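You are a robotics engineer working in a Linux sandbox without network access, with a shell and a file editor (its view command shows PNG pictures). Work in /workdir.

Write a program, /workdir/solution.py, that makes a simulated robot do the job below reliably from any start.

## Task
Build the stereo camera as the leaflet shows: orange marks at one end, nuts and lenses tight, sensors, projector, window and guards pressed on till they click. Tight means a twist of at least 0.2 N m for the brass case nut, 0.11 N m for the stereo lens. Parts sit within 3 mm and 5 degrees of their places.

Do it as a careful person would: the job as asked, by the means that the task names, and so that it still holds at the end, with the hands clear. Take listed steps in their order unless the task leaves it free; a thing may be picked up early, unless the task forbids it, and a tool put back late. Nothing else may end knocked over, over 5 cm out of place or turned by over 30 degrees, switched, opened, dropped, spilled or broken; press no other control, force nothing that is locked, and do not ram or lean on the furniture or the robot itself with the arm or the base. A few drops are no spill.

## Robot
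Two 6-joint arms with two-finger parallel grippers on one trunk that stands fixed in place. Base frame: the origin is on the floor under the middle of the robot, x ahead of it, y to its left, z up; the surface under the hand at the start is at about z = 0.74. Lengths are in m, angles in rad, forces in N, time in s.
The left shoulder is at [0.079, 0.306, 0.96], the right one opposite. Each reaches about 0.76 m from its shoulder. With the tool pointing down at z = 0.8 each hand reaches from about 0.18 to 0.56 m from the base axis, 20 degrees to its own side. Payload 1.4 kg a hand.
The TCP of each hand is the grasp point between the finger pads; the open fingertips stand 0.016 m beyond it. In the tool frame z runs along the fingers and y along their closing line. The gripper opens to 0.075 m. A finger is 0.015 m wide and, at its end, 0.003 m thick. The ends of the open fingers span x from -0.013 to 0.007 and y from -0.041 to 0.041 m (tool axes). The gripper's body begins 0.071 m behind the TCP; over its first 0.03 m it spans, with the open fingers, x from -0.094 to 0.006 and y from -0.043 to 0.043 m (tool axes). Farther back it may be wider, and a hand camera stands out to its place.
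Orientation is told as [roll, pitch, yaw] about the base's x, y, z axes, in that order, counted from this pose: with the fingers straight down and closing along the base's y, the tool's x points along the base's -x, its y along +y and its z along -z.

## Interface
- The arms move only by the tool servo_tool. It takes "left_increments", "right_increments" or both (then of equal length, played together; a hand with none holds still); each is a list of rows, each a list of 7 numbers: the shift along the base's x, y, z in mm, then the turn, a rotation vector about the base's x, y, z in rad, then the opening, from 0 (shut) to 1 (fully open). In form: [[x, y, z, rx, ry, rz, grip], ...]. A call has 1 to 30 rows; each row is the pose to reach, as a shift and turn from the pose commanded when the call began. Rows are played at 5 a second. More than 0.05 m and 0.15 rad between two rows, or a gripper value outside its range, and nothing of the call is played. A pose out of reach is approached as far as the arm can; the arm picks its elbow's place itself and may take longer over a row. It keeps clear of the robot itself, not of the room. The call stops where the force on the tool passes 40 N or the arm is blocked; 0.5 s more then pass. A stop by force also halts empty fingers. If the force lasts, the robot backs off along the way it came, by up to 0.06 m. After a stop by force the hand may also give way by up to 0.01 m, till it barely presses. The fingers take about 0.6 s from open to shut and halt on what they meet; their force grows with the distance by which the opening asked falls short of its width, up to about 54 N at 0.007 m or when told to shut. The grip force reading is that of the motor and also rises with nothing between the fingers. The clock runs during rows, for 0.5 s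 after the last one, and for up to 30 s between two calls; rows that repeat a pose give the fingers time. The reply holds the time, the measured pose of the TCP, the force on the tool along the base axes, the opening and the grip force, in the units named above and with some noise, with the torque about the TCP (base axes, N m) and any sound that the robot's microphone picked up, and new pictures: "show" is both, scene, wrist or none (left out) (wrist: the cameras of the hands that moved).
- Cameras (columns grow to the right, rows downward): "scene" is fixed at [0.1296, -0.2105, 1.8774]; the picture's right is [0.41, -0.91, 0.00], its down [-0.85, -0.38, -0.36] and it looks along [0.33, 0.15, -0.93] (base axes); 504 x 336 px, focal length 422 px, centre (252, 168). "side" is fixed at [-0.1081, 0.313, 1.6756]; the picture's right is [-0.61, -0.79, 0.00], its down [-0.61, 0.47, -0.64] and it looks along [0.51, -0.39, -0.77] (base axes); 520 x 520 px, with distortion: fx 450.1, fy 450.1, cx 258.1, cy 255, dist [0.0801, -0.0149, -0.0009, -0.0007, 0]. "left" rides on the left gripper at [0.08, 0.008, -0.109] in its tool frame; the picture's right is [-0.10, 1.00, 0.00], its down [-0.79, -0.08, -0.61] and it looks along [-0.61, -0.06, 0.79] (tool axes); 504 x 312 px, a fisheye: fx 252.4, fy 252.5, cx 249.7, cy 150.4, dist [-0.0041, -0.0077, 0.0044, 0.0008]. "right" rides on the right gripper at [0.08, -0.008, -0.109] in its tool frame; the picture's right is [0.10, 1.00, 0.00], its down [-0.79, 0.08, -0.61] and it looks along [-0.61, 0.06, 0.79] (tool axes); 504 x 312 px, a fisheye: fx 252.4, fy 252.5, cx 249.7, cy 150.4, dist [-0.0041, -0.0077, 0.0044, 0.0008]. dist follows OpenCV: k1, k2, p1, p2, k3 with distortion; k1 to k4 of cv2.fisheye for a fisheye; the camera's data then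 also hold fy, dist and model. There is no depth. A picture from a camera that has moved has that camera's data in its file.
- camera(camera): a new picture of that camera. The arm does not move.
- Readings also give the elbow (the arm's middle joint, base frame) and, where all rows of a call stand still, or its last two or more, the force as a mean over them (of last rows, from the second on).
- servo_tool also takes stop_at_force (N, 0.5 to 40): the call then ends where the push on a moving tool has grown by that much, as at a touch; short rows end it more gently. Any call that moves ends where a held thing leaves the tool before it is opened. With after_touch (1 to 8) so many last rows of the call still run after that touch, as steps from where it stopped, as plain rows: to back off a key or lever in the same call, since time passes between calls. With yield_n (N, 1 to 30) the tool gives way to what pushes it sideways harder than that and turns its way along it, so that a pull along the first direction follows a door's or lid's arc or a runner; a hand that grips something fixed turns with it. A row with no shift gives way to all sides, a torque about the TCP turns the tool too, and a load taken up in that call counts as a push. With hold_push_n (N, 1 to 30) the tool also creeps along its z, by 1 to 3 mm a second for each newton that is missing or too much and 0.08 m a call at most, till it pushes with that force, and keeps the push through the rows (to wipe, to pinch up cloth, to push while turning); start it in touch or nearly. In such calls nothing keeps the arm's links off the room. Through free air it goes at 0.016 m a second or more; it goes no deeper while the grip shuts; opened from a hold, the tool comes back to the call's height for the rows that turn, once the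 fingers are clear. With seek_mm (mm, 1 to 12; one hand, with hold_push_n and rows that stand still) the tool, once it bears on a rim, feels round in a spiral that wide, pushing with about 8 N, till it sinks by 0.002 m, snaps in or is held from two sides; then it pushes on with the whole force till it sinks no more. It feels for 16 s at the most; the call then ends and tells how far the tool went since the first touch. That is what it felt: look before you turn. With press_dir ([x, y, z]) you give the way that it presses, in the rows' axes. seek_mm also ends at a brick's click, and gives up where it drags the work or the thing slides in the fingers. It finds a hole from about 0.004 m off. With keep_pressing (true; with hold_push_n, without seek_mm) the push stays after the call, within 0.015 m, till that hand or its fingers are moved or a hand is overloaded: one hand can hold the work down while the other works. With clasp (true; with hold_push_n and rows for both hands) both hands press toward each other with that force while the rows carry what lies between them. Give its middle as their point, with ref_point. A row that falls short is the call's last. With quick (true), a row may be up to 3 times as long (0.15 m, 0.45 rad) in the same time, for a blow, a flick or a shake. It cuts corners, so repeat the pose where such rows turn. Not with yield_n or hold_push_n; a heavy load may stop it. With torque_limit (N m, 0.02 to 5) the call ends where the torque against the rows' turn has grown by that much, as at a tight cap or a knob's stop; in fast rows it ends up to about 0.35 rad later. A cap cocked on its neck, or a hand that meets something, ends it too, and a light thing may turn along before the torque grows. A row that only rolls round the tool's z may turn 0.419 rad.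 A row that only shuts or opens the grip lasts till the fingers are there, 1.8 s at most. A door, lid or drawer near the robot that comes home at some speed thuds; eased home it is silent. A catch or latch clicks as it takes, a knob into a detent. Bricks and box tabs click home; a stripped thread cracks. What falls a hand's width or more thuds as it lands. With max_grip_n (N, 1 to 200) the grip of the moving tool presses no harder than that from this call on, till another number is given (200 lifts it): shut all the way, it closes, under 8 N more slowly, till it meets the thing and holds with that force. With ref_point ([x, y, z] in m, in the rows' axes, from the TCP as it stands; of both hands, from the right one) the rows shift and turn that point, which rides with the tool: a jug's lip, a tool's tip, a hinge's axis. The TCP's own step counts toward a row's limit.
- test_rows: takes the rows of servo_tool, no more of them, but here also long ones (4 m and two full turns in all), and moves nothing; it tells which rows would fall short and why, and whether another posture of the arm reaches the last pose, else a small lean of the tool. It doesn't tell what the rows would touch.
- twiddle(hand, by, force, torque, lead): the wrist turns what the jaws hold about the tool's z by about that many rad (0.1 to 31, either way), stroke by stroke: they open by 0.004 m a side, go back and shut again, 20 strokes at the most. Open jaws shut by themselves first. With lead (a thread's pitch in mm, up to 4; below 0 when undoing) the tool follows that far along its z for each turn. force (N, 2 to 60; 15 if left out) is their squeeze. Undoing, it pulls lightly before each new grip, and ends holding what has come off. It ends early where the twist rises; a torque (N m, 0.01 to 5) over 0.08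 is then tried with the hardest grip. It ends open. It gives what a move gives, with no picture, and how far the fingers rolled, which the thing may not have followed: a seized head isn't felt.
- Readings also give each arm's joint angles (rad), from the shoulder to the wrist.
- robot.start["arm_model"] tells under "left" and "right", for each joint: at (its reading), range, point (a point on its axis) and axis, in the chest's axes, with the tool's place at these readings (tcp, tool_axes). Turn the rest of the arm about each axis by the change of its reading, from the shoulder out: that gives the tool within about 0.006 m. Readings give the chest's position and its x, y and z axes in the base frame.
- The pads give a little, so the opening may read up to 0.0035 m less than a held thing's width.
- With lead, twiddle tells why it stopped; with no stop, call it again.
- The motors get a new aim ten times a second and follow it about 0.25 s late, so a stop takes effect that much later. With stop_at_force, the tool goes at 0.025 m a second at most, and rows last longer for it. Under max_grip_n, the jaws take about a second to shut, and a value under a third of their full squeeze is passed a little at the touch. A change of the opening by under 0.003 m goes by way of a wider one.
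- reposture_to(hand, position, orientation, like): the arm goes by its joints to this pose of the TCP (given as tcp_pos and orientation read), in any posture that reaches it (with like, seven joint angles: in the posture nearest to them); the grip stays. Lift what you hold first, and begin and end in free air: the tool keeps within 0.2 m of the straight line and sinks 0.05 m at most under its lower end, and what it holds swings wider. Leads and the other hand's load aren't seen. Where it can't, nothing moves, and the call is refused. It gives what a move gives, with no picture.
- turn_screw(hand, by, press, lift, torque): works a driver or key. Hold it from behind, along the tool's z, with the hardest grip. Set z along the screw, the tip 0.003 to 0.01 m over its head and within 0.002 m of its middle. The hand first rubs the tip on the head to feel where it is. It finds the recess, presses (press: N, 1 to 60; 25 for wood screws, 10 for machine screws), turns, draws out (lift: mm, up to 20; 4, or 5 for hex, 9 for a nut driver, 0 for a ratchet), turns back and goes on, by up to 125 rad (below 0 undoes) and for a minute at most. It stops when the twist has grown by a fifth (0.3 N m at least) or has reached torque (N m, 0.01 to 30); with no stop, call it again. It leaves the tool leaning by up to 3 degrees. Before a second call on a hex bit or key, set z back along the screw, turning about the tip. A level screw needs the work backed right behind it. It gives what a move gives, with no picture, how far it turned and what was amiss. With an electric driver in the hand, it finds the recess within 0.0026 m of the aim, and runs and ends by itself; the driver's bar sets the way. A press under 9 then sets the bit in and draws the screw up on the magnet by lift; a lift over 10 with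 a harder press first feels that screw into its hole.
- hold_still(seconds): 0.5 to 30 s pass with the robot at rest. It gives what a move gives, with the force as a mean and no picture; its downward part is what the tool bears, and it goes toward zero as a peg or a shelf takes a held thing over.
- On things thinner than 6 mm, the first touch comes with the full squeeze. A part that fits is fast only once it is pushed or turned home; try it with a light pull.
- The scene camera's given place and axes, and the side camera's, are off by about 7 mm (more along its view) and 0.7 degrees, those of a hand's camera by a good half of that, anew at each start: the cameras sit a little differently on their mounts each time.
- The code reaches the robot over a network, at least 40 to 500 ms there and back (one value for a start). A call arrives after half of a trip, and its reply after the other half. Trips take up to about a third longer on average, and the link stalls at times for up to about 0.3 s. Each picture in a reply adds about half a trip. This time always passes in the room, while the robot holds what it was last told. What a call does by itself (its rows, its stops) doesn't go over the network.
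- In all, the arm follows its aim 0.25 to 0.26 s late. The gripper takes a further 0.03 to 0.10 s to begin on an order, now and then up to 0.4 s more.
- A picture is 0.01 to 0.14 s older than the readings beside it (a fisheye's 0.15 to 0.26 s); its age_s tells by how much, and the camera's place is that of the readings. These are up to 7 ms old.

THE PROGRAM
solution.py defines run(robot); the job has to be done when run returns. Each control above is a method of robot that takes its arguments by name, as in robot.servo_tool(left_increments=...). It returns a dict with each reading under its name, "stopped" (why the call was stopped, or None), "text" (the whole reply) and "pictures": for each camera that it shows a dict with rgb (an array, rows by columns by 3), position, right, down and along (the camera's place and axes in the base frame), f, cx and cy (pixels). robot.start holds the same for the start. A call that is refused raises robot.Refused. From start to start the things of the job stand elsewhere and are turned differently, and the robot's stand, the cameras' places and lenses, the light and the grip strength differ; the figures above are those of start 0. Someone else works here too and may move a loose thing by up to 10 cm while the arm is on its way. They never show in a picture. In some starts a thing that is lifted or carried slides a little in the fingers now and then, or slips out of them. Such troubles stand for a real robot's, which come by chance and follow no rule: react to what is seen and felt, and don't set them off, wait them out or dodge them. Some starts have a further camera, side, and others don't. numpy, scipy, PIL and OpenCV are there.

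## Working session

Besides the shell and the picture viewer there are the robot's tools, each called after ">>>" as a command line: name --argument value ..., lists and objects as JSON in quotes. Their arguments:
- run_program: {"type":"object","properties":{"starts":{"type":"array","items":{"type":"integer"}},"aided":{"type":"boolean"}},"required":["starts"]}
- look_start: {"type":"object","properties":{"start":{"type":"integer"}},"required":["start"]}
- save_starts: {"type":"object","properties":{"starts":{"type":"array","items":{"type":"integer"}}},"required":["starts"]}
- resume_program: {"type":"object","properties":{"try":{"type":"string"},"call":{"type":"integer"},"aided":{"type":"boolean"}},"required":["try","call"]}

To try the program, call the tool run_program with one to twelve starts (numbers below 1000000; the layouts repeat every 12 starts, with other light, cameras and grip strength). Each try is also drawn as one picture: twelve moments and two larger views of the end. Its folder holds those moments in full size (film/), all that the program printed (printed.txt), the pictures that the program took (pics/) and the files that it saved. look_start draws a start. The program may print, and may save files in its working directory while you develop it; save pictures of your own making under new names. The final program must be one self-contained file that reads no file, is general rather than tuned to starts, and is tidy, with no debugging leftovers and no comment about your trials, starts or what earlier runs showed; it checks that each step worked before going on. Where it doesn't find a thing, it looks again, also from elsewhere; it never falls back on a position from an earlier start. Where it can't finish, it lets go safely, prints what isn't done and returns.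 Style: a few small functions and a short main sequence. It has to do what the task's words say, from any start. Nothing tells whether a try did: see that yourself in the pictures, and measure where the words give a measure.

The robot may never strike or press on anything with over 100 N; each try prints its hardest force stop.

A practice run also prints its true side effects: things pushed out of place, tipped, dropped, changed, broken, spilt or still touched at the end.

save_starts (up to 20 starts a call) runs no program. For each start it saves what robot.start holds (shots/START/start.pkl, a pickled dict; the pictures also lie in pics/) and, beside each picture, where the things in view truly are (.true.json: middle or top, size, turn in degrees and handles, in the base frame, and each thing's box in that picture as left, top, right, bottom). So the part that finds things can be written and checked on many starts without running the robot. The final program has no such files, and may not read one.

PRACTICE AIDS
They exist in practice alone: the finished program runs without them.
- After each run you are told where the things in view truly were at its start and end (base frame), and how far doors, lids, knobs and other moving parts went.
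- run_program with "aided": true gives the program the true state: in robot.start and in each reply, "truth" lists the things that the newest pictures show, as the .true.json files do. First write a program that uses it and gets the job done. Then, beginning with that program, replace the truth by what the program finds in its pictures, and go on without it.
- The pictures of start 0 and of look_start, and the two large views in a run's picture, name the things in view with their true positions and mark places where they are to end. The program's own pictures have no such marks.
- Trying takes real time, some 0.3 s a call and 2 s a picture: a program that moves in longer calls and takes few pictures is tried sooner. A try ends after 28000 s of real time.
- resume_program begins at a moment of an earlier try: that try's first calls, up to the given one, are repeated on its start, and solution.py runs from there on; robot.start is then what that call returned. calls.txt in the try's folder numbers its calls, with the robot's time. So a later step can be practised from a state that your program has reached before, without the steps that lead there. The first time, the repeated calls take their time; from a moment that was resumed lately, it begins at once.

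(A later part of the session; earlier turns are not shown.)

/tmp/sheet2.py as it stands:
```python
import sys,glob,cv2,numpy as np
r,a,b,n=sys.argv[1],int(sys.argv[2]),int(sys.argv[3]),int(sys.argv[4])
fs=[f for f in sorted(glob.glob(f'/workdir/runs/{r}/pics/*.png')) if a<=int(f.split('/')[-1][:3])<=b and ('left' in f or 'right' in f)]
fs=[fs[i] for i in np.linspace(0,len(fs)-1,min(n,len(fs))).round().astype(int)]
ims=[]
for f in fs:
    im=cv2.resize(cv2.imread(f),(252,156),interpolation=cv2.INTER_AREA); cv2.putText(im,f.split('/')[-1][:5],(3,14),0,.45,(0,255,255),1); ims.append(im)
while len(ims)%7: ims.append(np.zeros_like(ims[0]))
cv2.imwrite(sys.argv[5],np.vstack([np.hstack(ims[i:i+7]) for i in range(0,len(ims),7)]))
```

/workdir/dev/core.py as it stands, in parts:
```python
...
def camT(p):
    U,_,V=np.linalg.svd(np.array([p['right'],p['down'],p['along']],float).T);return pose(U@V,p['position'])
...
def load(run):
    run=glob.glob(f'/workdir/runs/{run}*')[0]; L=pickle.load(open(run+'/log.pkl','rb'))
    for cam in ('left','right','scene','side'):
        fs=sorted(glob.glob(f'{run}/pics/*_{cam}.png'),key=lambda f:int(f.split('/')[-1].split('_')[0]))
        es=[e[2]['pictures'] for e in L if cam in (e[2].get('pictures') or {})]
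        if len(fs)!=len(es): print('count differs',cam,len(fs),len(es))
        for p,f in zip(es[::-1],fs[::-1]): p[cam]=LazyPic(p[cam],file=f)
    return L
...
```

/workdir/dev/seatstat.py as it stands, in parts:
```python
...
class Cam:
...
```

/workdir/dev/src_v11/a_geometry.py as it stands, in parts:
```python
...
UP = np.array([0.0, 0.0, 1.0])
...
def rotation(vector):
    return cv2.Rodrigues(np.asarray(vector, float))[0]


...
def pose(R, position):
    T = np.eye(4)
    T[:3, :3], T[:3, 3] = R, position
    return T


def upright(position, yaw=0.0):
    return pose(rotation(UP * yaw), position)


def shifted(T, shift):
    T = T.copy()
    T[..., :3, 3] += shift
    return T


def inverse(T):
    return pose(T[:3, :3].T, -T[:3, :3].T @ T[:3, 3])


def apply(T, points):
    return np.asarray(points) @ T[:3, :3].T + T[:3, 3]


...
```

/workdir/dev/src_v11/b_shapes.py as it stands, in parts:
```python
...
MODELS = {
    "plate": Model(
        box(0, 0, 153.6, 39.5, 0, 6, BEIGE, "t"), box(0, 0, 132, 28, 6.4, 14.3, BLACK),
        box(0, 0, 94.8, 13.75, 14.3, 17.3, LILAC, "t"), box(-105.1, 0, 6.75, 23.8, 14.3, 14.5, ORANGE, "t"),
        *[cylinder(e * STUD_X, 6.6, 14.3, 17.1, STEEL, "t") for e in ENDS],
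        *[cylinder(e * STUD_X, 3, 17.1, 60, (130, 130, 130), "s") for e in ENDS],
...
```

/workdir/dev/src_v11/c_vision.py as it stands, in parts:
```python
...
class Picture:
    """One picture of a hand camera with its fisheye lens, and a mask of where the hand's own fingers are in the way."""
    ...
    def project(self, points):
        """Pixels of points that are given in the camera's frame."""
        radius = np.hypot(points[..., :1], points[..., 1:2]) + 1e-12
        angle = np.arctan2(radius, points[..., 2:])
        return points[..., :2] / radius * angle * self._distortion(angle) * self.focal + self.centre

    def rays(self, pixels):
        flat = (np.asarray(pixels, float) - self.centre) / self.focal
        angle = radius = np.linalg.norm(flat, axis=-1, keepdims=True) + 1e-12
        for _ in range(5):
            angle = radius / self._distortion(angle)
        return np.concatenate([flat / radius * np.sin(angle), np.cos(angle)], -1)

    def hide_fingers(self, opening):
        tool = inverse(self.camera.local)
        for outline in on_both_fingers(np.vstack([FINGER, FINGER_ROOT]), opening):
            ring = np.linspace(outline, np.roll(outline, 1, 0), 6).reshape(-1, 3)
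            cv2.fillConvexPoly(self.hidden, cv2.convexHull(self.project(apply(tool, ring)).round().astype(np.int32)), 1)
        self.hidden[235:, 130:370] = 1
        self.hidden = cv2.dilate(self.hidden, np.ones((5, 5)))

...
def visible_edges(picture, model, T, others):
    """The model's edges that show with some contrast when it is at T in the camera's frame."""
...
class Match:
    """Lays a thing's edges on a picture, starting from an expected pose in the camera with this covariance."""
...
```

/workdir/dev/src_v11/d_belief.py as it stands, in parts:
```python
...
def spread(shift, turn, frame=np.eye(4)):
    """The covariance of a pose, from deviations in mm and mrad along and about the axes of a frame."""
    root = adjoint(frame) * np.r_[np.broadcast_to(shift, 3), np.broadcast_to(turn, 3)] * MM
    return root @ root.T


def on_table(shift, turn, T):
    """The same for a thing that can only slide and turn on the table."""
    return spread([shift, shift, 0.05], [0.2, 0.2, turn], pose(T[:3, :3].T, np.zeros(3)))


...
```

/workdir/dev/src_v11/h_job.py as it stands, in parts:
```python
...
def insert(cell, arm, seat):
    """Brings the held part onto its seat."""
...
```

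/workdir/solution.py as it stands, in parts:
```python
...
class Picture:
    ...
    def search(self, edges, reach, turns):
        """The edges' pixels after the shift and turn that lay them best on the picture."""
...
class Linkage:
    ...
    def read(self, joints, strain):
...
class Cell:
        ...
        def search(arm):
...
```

View /workdir/view/a.png

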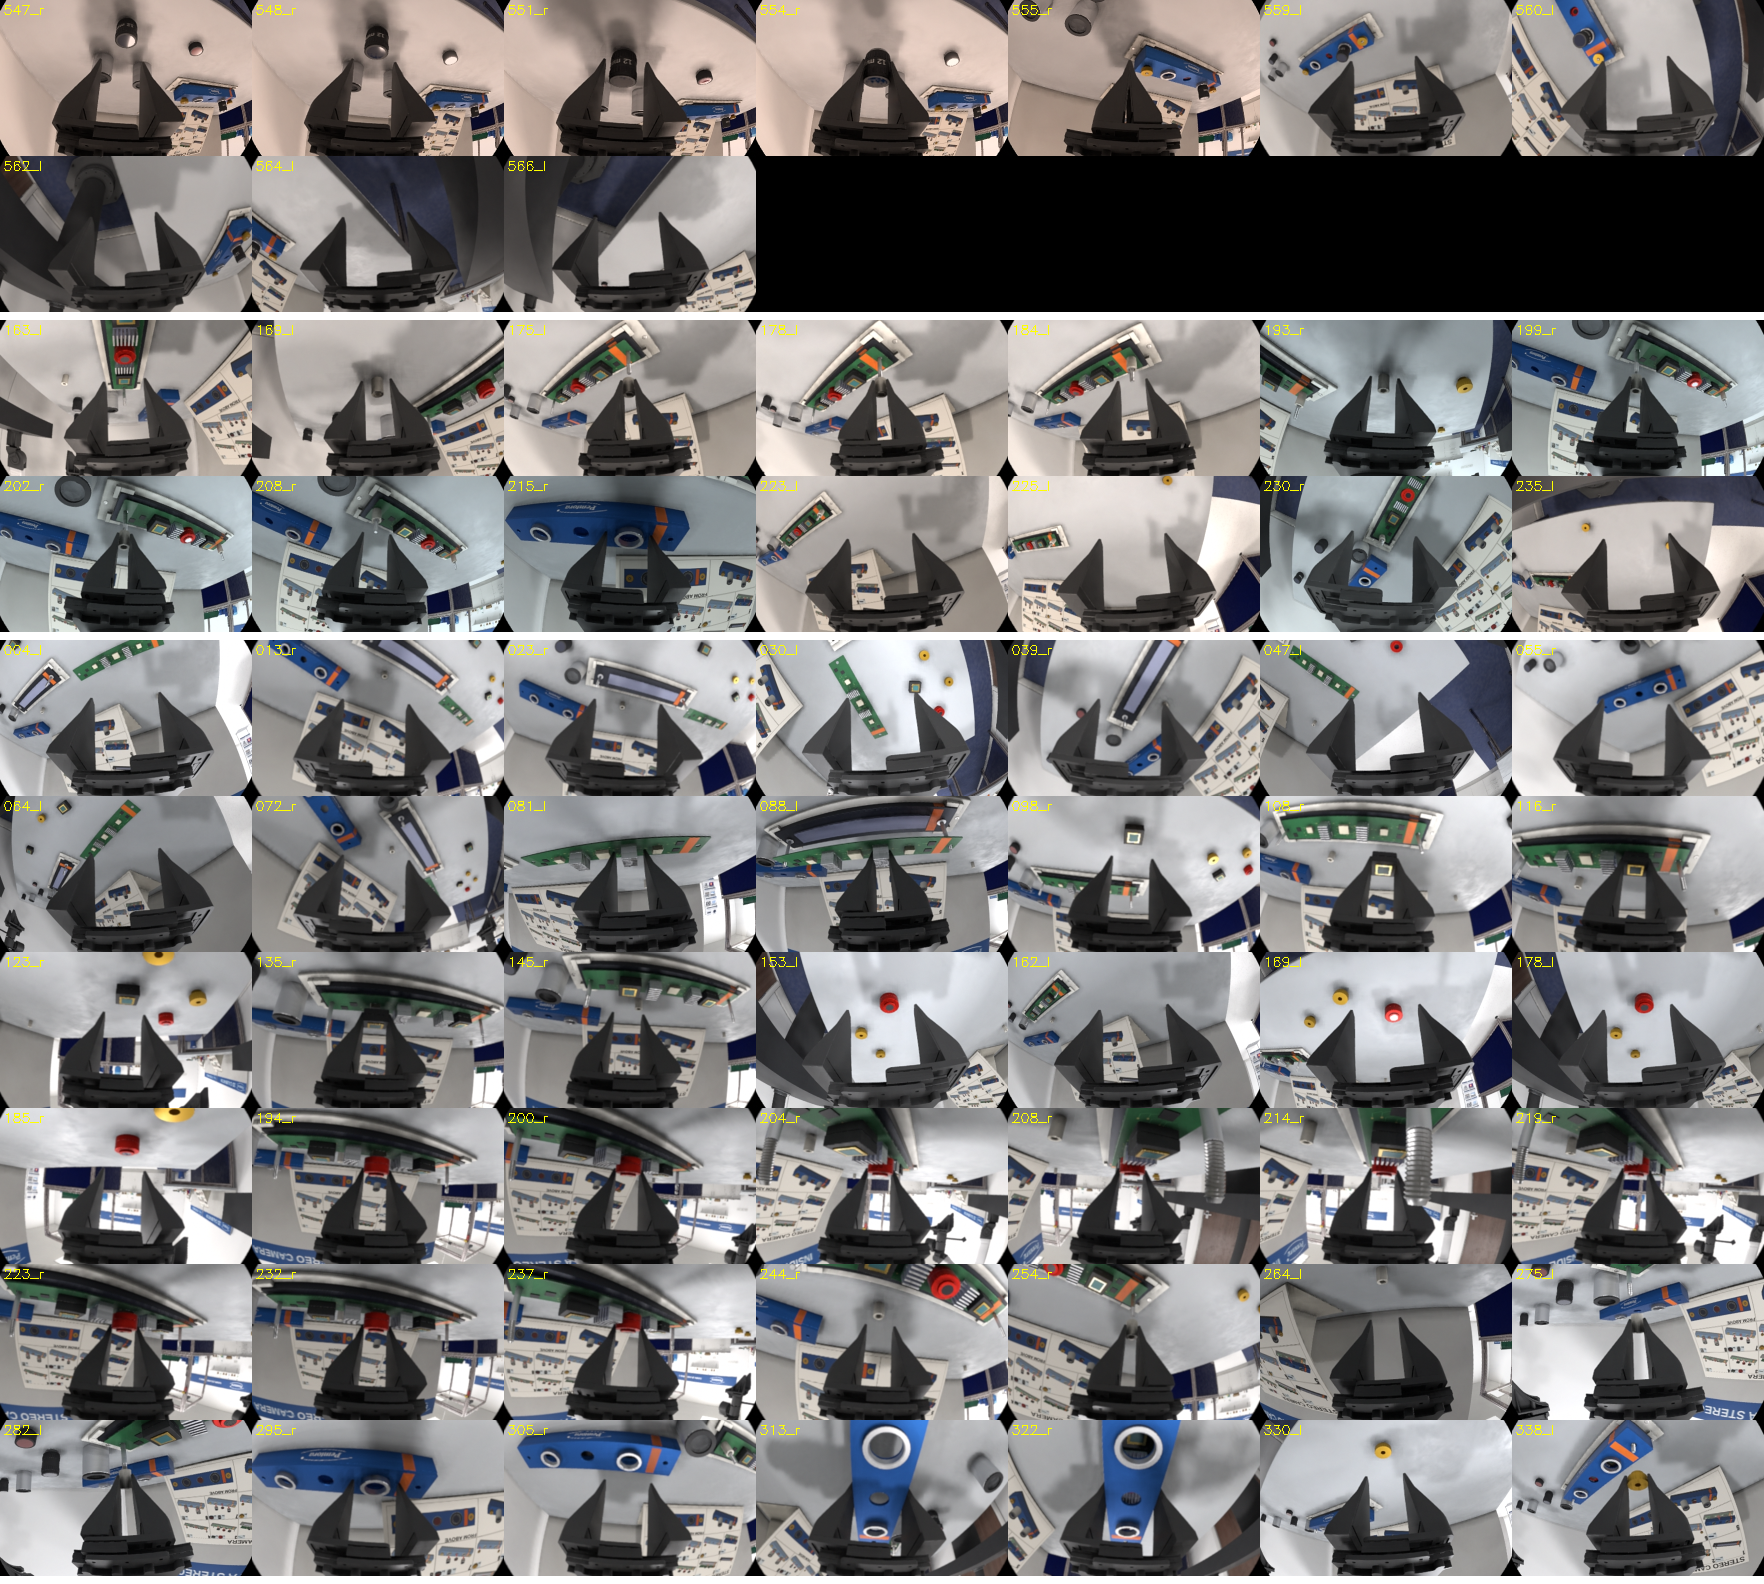

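```bash
cd /workdir; cat > dev/events.py <<'E'
import sys,glob,json,cv2,numpy as np
for d in sorted(glob.glob(f'/workdir/runs/{sys.argv[1]}_*')):
    fs=[f for f in sorted(glob.glob(d+'/pics/*.png')) if 'left' in f or 'right' in f][2:]
    z=np.array([json.load(open(f[:-3]+'json'))['position'][2] for f in fs]); n=[int(f.split('/')[-1][:3]) for f in fs]
    first=np.argmax(z<0.9); high=[i for i in range(first,len(z)) if z[i]>1.02]
    ep=[]
    for i in high:
        if ep and i-ep[-1][1]<=4: ep[-1][1]=i
        else: ep.append([i,i])
    shut=[]
    for f,k in zip(fs,n):
        g=cv2.imread(f,0); 
        if (np.percentile(g[185:225,228:272],80)<75): shut.append(k)
    print(d[-4:],'searches',[(n[a-1],n[a],n[b]) for a,b in ep],'dark gap',shut[:14])
E
python dev/events.py 036
```

```text
2400 searches [] dark gap [54, 63, 140]
2401 searches [(651, 653, 665), (680, 682, 683)] dark gap [658, 669]
2402 searches [] dark gap [44, 197, 199]
2403 searches [] dark gap [126, 128, 129, 130, 171, 177, 238]
2404 searches [] dark gap []
2405 searches [(555, 559, 560), (575, 576, 576), (584, 585, 585), (596, 598, 603), (620, 621, 621)] dark gap [200, 555, 574, 579, 589, 600, 631]
2406 searches [] dark gap []
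2407 searches [] dark gap []
2408 searches [] dark gap [294, 297, 441, 442, 452, 697]
2409 searches [(147, 149, 150), (159, 162, 163), (171, 174, 175), (721, 723, 778)] dark gap [50, 123, 131, 737, 762, 768, 773, 774, 775]
2410 searches [(218, 223, 241)] dark gap [218, 533, 534]
2411 searches [(218, 219, 219), (387, 394, 406)] dark gap [296]
```

```bash
cd /workdir; python /tmp/sheet2.py 036_start2401 642 690 14 /tmp/a1.png; python /tmp/sheet2.py 036_start2409 140 180 14 /tmp/a2.png;  python /tmp/sheet2.py 036_start2409 712 790 21 /tmp/a3.png; python /tmp/sheet2.py 036_start2410 212 224 7 /tmp/a4.png; python /tmp/sheet2.py 036_start2411 376 396 7 /tmp/a5.png; python -c "
import cv2,numpy as np
cv2.imwrite('view/a.png',np.vstack([np.vstack([cv2.imread(f'/tmp/a{i}.png'),np.full((8,1764,3),255,np.uint8)]) for i in (1,2,3,4,5)]))"
```

```text
(no output)
```

View /workdir/view/a.png

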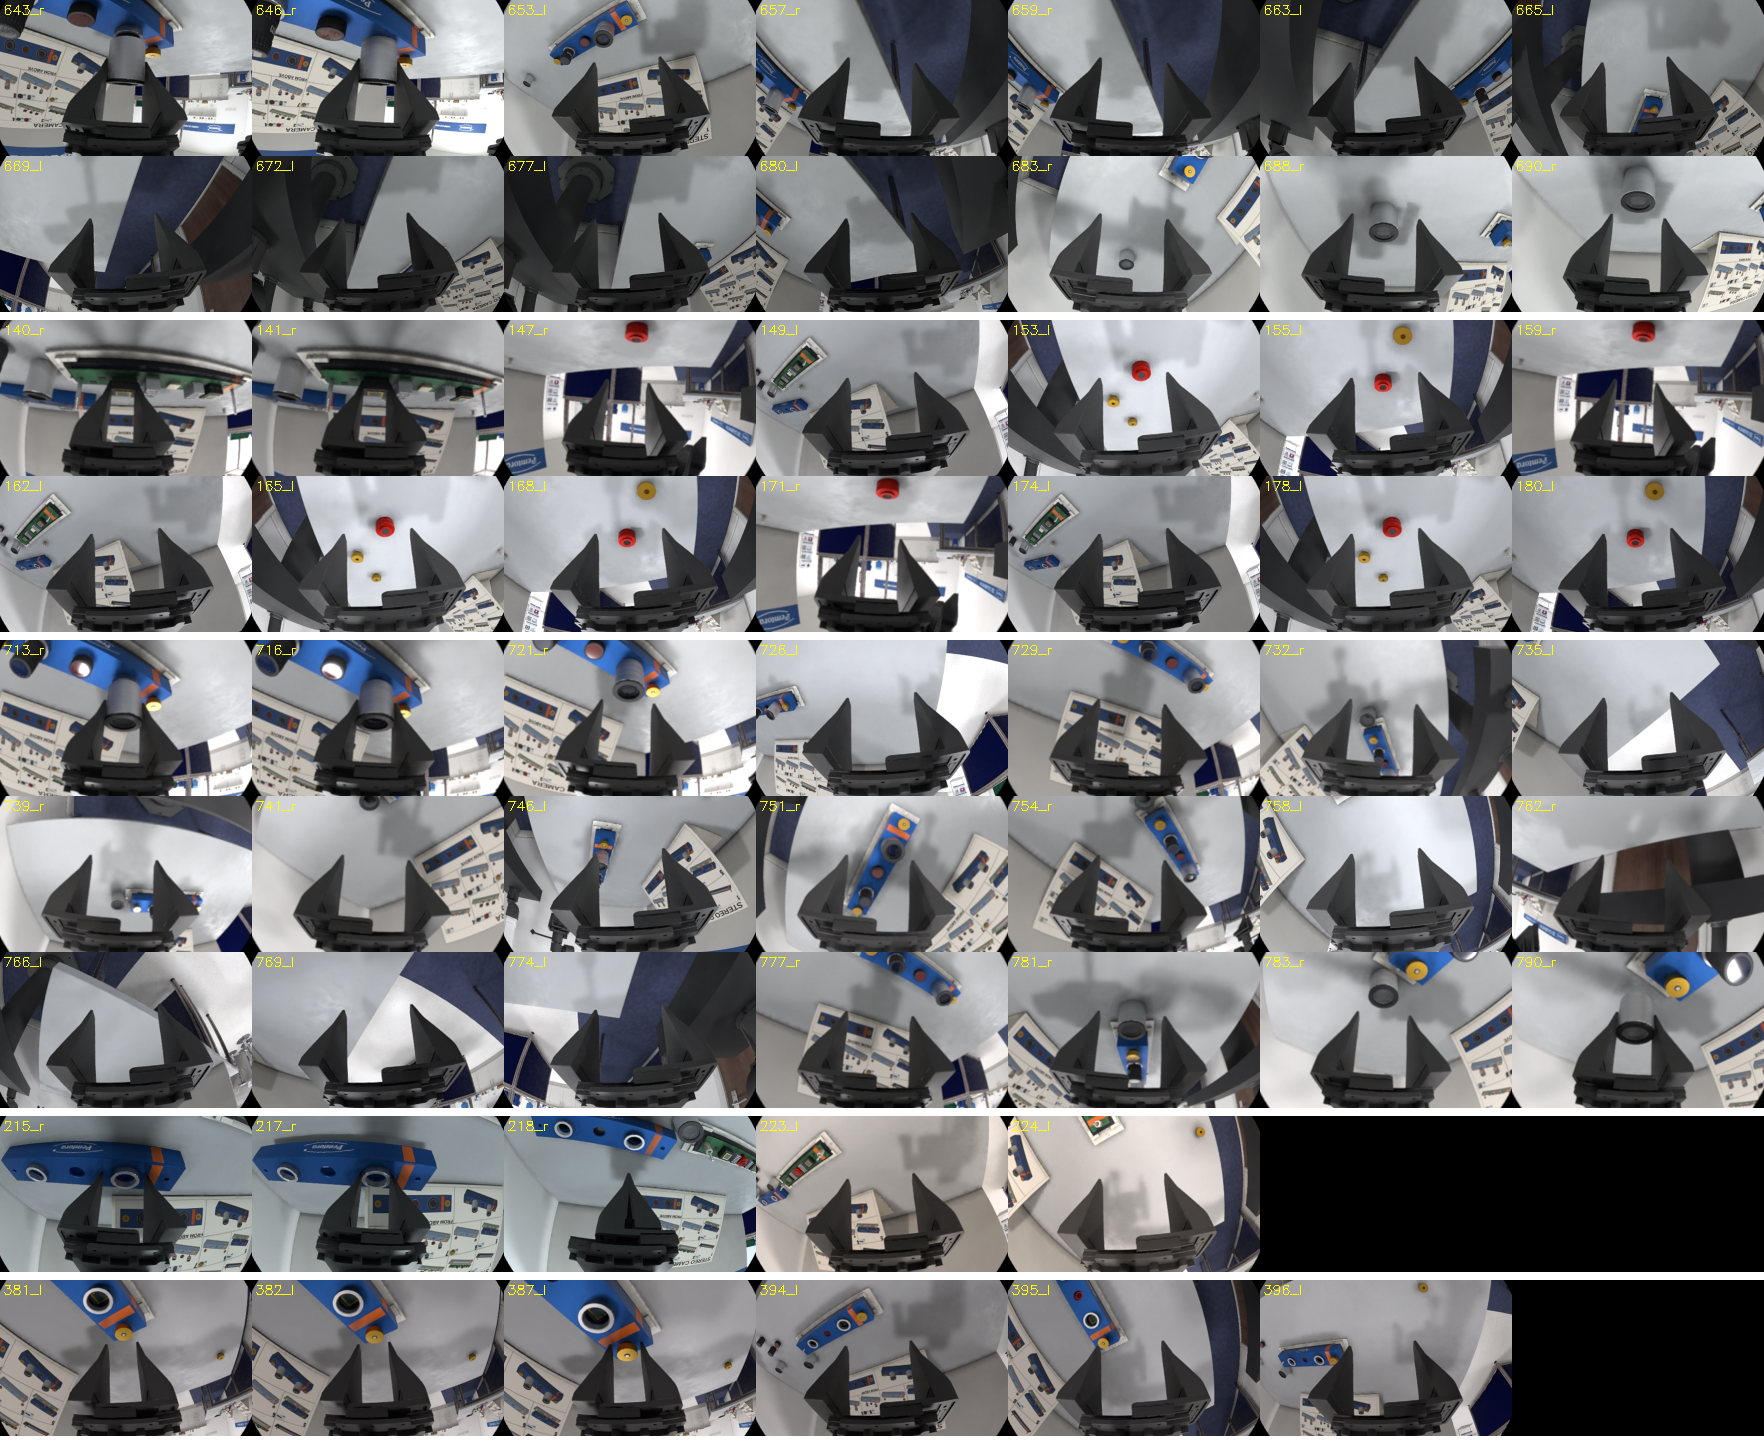

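```bash
cd /workdir; cp solution.py dev/solution_v11.py; printf '\nSTEPS[:] = STEPS[:4]\n' > dev/first4.py; dev/mk.sh dev/first4.py; sed -n '/^def merit/,/^class Holds/p' dev/src/f_plan.py; grep -n "HOVER =" dev/src/*.py
```

```text
def merit(arm, T, opening, things, hover=HOVER):
    """How good poses are to pick or place at, and to come down to from above."""
    value = np.full(T.shape[:-2], -9.0)
    level = (np.abs(T[..., 2, 1]) < 0.15) & (T[..., 2, 2] < -0.55) & (T[..., 2, 0] < 0.7)
    T = T[level]
    worth = np.minimum(np.minimum(ease(arm, T), 2 * ease(arm, shifted(T, UP * hover), 0.4)), 1)
    good = worth > 0
    if good.any():
        points = hand_points(opening)
        room = np.minimum(clearance(points, T[good], things), clearance(points, shifted(T[good], UP * hover), []))
        worth[good] = np.minimum(worth[good], np.minimum(room / (3 * MM), 0.8 + room / 0.075))
    for mishap in arm.mishaps:
        worth -= 0.25 * np.exp(-(((T - mishap)[:, :2, 3] / 0.04) ** 2).sum(1) - 2 * ((T - mishap)[:, :3, :3] ** 2).sum((1, 2)))
    joints = arm.joints_for(T)
    value[level] = worth - 0.1 * (joints[:, 4] - math.pi / 2) ** 2 - 0.03 * joints[:, 5] ** 2
    return value


class Holds:
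dev/src/f_plan.py:8:HOVER = 0.058  # clears every part that stands on the table, and every seat's studs
```

>>> run_program --starts '[2409]' --aided true

```text
start 2409: the program ran to its end; ended at 408 s after 167 calls; force stops 0; side effects: none; picture: runs/037_start2409/film.png
truly, at the start (base frame, m): main circuit board middle [0.529, 0.176, 0.749], turned -92.0 degrees; white spacer middle [0.551, -0.16, 0.75], turned 139.0 degrees; white spacer middle [0.718, 0.231, 0.75], turned 1.0 degrees; camera shell middle [0.596, -0.375, 0.759], turned -104.0 degrees; image sensor middle [0.32, -0.021, 0.748], turned -87.0 degrees; image sensor middle [0.389, 0.2, 0.748], turned 63.0 degrees; pattern projector middle [0.35, 0.296, 0.75], turned 40.0 degrees; projector window middle [0.364, -0.283, 0.748], turned -118.0 degrees; brass case nut middle [0.301, 0.223, 0.747], turned 110.0 degrees; stereo lens middle [0.409, -0.335, 0.76], turned -11.0 degrees; lens guard middle [0.472, -0.297, 0.764], turned 127.0 degrees; brass case nut middle [0.34, 0.138, 0.747], turned -137.0 degrees; stereo lens middle [0.288, -0.543, 0.76], turned 29.0 degrees; lens guard middle [0.358, -0.472, 0.764], turned -84.0 degrees; camera back plate middle [0.475, -0.12, 0.773], turned -90.0 degrees
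truly, at the end (base frame, m): main circuit board middle [0.475, -0.119, 0.766], turned -90.0 degrees; white spacer middle [0.551, -0.16, 0.75], turned 139.0 degrees; white spacer middle [0.718, 0.231, 0.75], turned 1.0 degrees; camera shell middle [0.596, -0.375, 0.759], turned -104.0 degrees; image sensor middle [0.475, -0.057, 0.767], turned -88.0 degrees; image sensor middle [0.475, -0.181, 0.767], turned -1.0 degrees; pattern projector middle [0.475, -0.119, 0.768], turned 0.0 degrees; projector window middle [0.364, -0.283, 0.748], turned -118.0 degrees; brass case nut middle [0.301, 0.223, 0.747], turned 110.0 degrees; stereo lens middle [0.409, -0.335, 0.76], turned -11.0 degrees; lens guard middle [0.472, -0.297, 0.764], turned 127.0 degrees; brass case nut middle [0.34, 0.138, 0.747], turned -137.0 degrees; stereo lens middle [0.288, -0.543, 0.76], turned 29.0 degrees; lens guard middle [0.358, -0.472, 0.764], turned -84.0 degrees; camera back plate middle [0.475, -0.12, 0.773], turned -90.0 degrees
found@152s all boa:l+h sen:r+c sen:r+c pro:l--+c | 408s, wall 431, cpu 43
```

```bash
cd /workdir; cp dev/solution_v11.py solution.py; cat > /tmp/hov.py <<'E'
import glob,re,json,numpy as np
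for i in (147,159,171,185):
    j=json.load(open(f'runs/036_start2409/pics/{i}_right.json')); print(i,j['position'],j['along'])
rows=[]
for f in sorted(glob.glob('runs/0[23][0-9]_*/log.txt')):
    if int(f[5:8]) in range(26,32): continue
    L=open(f).read().split('\n')
    for a,l in enumerate(L):
        if ' PICK ' in l:
            kind=l.split()[3]
            nxt=[x for x in L[a+1:a+8] if 'look' in x]
            if not nxt: continue
            m=re.search(r' t(-?\d+)\) ',nxt[0]); sc=re.findall(r' %s(!?)(\d+)/(\d+)'%kind[:3],nxt[0].split('Mz')[1].split(']',1)[-1])
            moved=any('no longer' in x for x in L[a+1:a+6])
            rows.append((f[5:-8],kind,int(m[1]),moved,sc))
import collections
print(sorted(collections.Counter(r[2]//5*5 for r in rows).items()))
for r in rows:
    if r[3] or r[2]>=49: print(r)
E
python /tmp/hov.py | cut -c1-200 | head -50
```

```text
147 [0.2917, 0.171, 0.8388] [0.4156, 0.9094, -0.0128]
159 [0.2869, 0.174, 0.8398] [0.4447, 0.8955, -0.0188]
171 [0.2891, 0.1725, 0.8384] [0.4295, 0.9029, -0.0173]
185 [0.3049, 0.1658, 0.805] [0.2928, 0.956, -0.0131]
[(5, 8), (10, 4), (15, 43), (20, 246), (25, 77), (30, 13), (35, 63), (40, 49), (45, 25), (50, 1)]
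('021_start73', 'shell', 49, False, [('', '93', '291')])
('021_start74', 'board', 29, True, [('', '95', '289')])
('021_start74', 'projector', 49, False, [('', '100', '151')])
('021_start75', 'lens', 15, True, [('', '70', '105')])
('021_start75', 'lens', 15, True, [('', '68', '101')])
('021_start75', 'lens', 15, True, [('', '66', '98')])
('021_start78', 'board', 22, True, [('!', '13', '40')])
('021_start79', 'board', 49, False, [('', '97', '266')])
('021_start79', 'sensor', 49, False, [('', '98', '102'), ('', '100', '32')])
('021_start79', 'shell', 49, False, [('', '84', '285')])
('021_start81', 'spacer', 49, False, [('', '91', '84')])
('021_start82', 'sensor', 49, False, [('', '100', '105')])
('021_start82', 'projector', 49, False, [('', '88', '129')])
('021_start83', 'projector', 49, False, [('', '98', '146')])
('025_start85', 'board', 29, True, [('!', '6', '17')])
('025_start85', 'shell', 49, False, [('', '91', '288')])
('025_start87', 'sensor', 29, True, [('', '98', '61'), ('!', '16', '18')])
('025_start90', 'sensor', 49, False, [('', '98', '105')])
('025_start91', 'board', 49, False, [('', '96', '273')])
('025_start91', 'sensor', 49, False, [('', '94', '29'), ('', '96', '102')])
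('025_start91', 'spacer', 30, True, [('!', '38', '27'), ('!', '4', '4'), ('!', '42', '30'), ('!', '30', '27')])
('025_start91', 'spacer', 29, True, [('!', '42', '30'), ('!', '34', '30'), ('!', '45', '32'), ('!', '36', '32')])
('025_start93', 'spacer', 49, False, [('', '93', '86')])
('025_start94', 'sensor', 49, False, [('', '100', '105')])
('025_start94', 'nut', 49, False, [('', '100', '109')])
('025_start95', 'sensor', 29, True, [('', '100', '44'), ('!', '0', '0')])
('034_start103', 'board', 50, False, [('', '97', '263')])
('034_start103', 'shell', 49, False, [('', '88', '294')])
('034_start161', 'lens', 49, False, [('', '64', '93')])
('034_start69', 'sensor', 36, True, [('!', '0', '0')])
('034_start69', 'spacer', 49, False, [('', '92', '85')])
('034_start73', 'shell', 49, False, [('', '93', '292')])
('034_start92', 'board', 29, True, [('', '98', '290')])
('035_start103', 'board', 49, False, [('', '97', '272')])
('035_start103', 'sensor', 49, False, [('', '90', '28'), ('', '95', '100')])
('035_start69', 'spacer', 49, False, [('', '89', '82')])
```

```bash
cd /workdir; cat > /tmp/rep.py <<'E'
import sys; sys.path.insert(0,'/workdir/dev')
from seatstat import *
import json
L=load('037_start2409'); mount=[m['mount'] for e in L for m in e[3].get('matches',[]) if m['hand']=='right'][-1]
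ims=[]
for i in (147,159,171,185):
    f=f'/workdir/runs/036_start2409/pics/{i}_right'; j=json.load(open(f+'.json')); C=camT(j)
    p=Picture({**j,'rgb':cv2.imread(f+'.png')[...,::-1].copy()},Cam(C,mount)); p.hide_fingers(0.0446)
    W=upright([0.35,0.296,0.74]); M=MODELS['projector']; T=inverse(C)@W
    hsv=cv2.cvtColor(p.rgb,cv2.COLOR_RGB2HSV); ys,xs=np.nonzero((hsv[:110,:,1]>150)&(p.rgb[:110,:,0]>120)&(p.rgb[:110,:,1]<70)); print(i,'red rows',ys.min(),ys.max(),'cols',xs.min(),xs.max(),'read pose predicts',p.project(apply(T,UP*0.01)).round())
    a=p.rays([xs.mean(),ys.mean()]); b=apply(T,UP*0.009); b/=np.linalg.norm(b); C2=C@pose(rotation(np.cross(a,b)),np.zeros(3))
    p=Picture({**j,'rgb':p.rgb},Cam(C2,mount)); p.hide_fingers(0.0446); T=inverse(C2)@W
    for d in (0,0.004,-0.004,0.008,-0.008):
        T1=inverse(C2)@shifted(W,UP*d)
        m=Match(p,lambda at: visible_edges(p,M,at,[]),T1,spread(2,2)+on_table(3,30,W)); print('   dz',d,m.in_view,round(m.score,2),m.count)
E
OMP_NUM_THREADS=1 python /tmp/rep.py
```

```text
147 red rows 23 41 cols 244 286 read pose predicts [253.   9.]
   dz 0 158 0.73 106
   dz 0.004 158 0.7 102
   dz -0.004 149 0.74 107
   dz 0.008 152 0.7 101
   dz -0.008 137 0.74 107
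159 red rows 22 41 cols 241 284 read pose predicts [251.   9.]
   dz 0 157 0.73 103
   dz 0.004 157 0.72 102
   dz -0.004 144 0.74 107
   dz 0.008 158 0.62 88
   dz -0.008 135 0.73 105
171 red rows 23 42 cols 242 284 read pose predicts [251.  11.]
   dz 0 157 0.77 115
   dz 0.004 158 0.74 111
   dz -0.004 149 0.78 117
   dz 0.008 152 0.7 103
   dz -0.008 137 0.79 118
185 red rows 64 90 cols 232 276 read pose predicts [245.  58.]
   dz 0 133 0.71 92
   dz 0.004 130 0.71 92
   dz -0.004 133 0.71 93
   dz 0.008 131 0.68 88
   dz -0.008 134 0.73 95
```

```bash
cd /workdir && md5sum solution.py dev/solution_v11.py && wc -l solution.py && cat dev/src/[a-y]_*.py | md5sum && ls runs | tail -5
```

```text
9334aa3e3136a817651573c36dfa7cee  solution.py
9334aa3e3136a817651573c36dfa7cee  dev/solution_v11.py
1947 solution.py
9334aa3e3136a817651573c36dfa7cee  -
036_start2408
036_start2409
036_start2410
036_start2411
037_start2409
```

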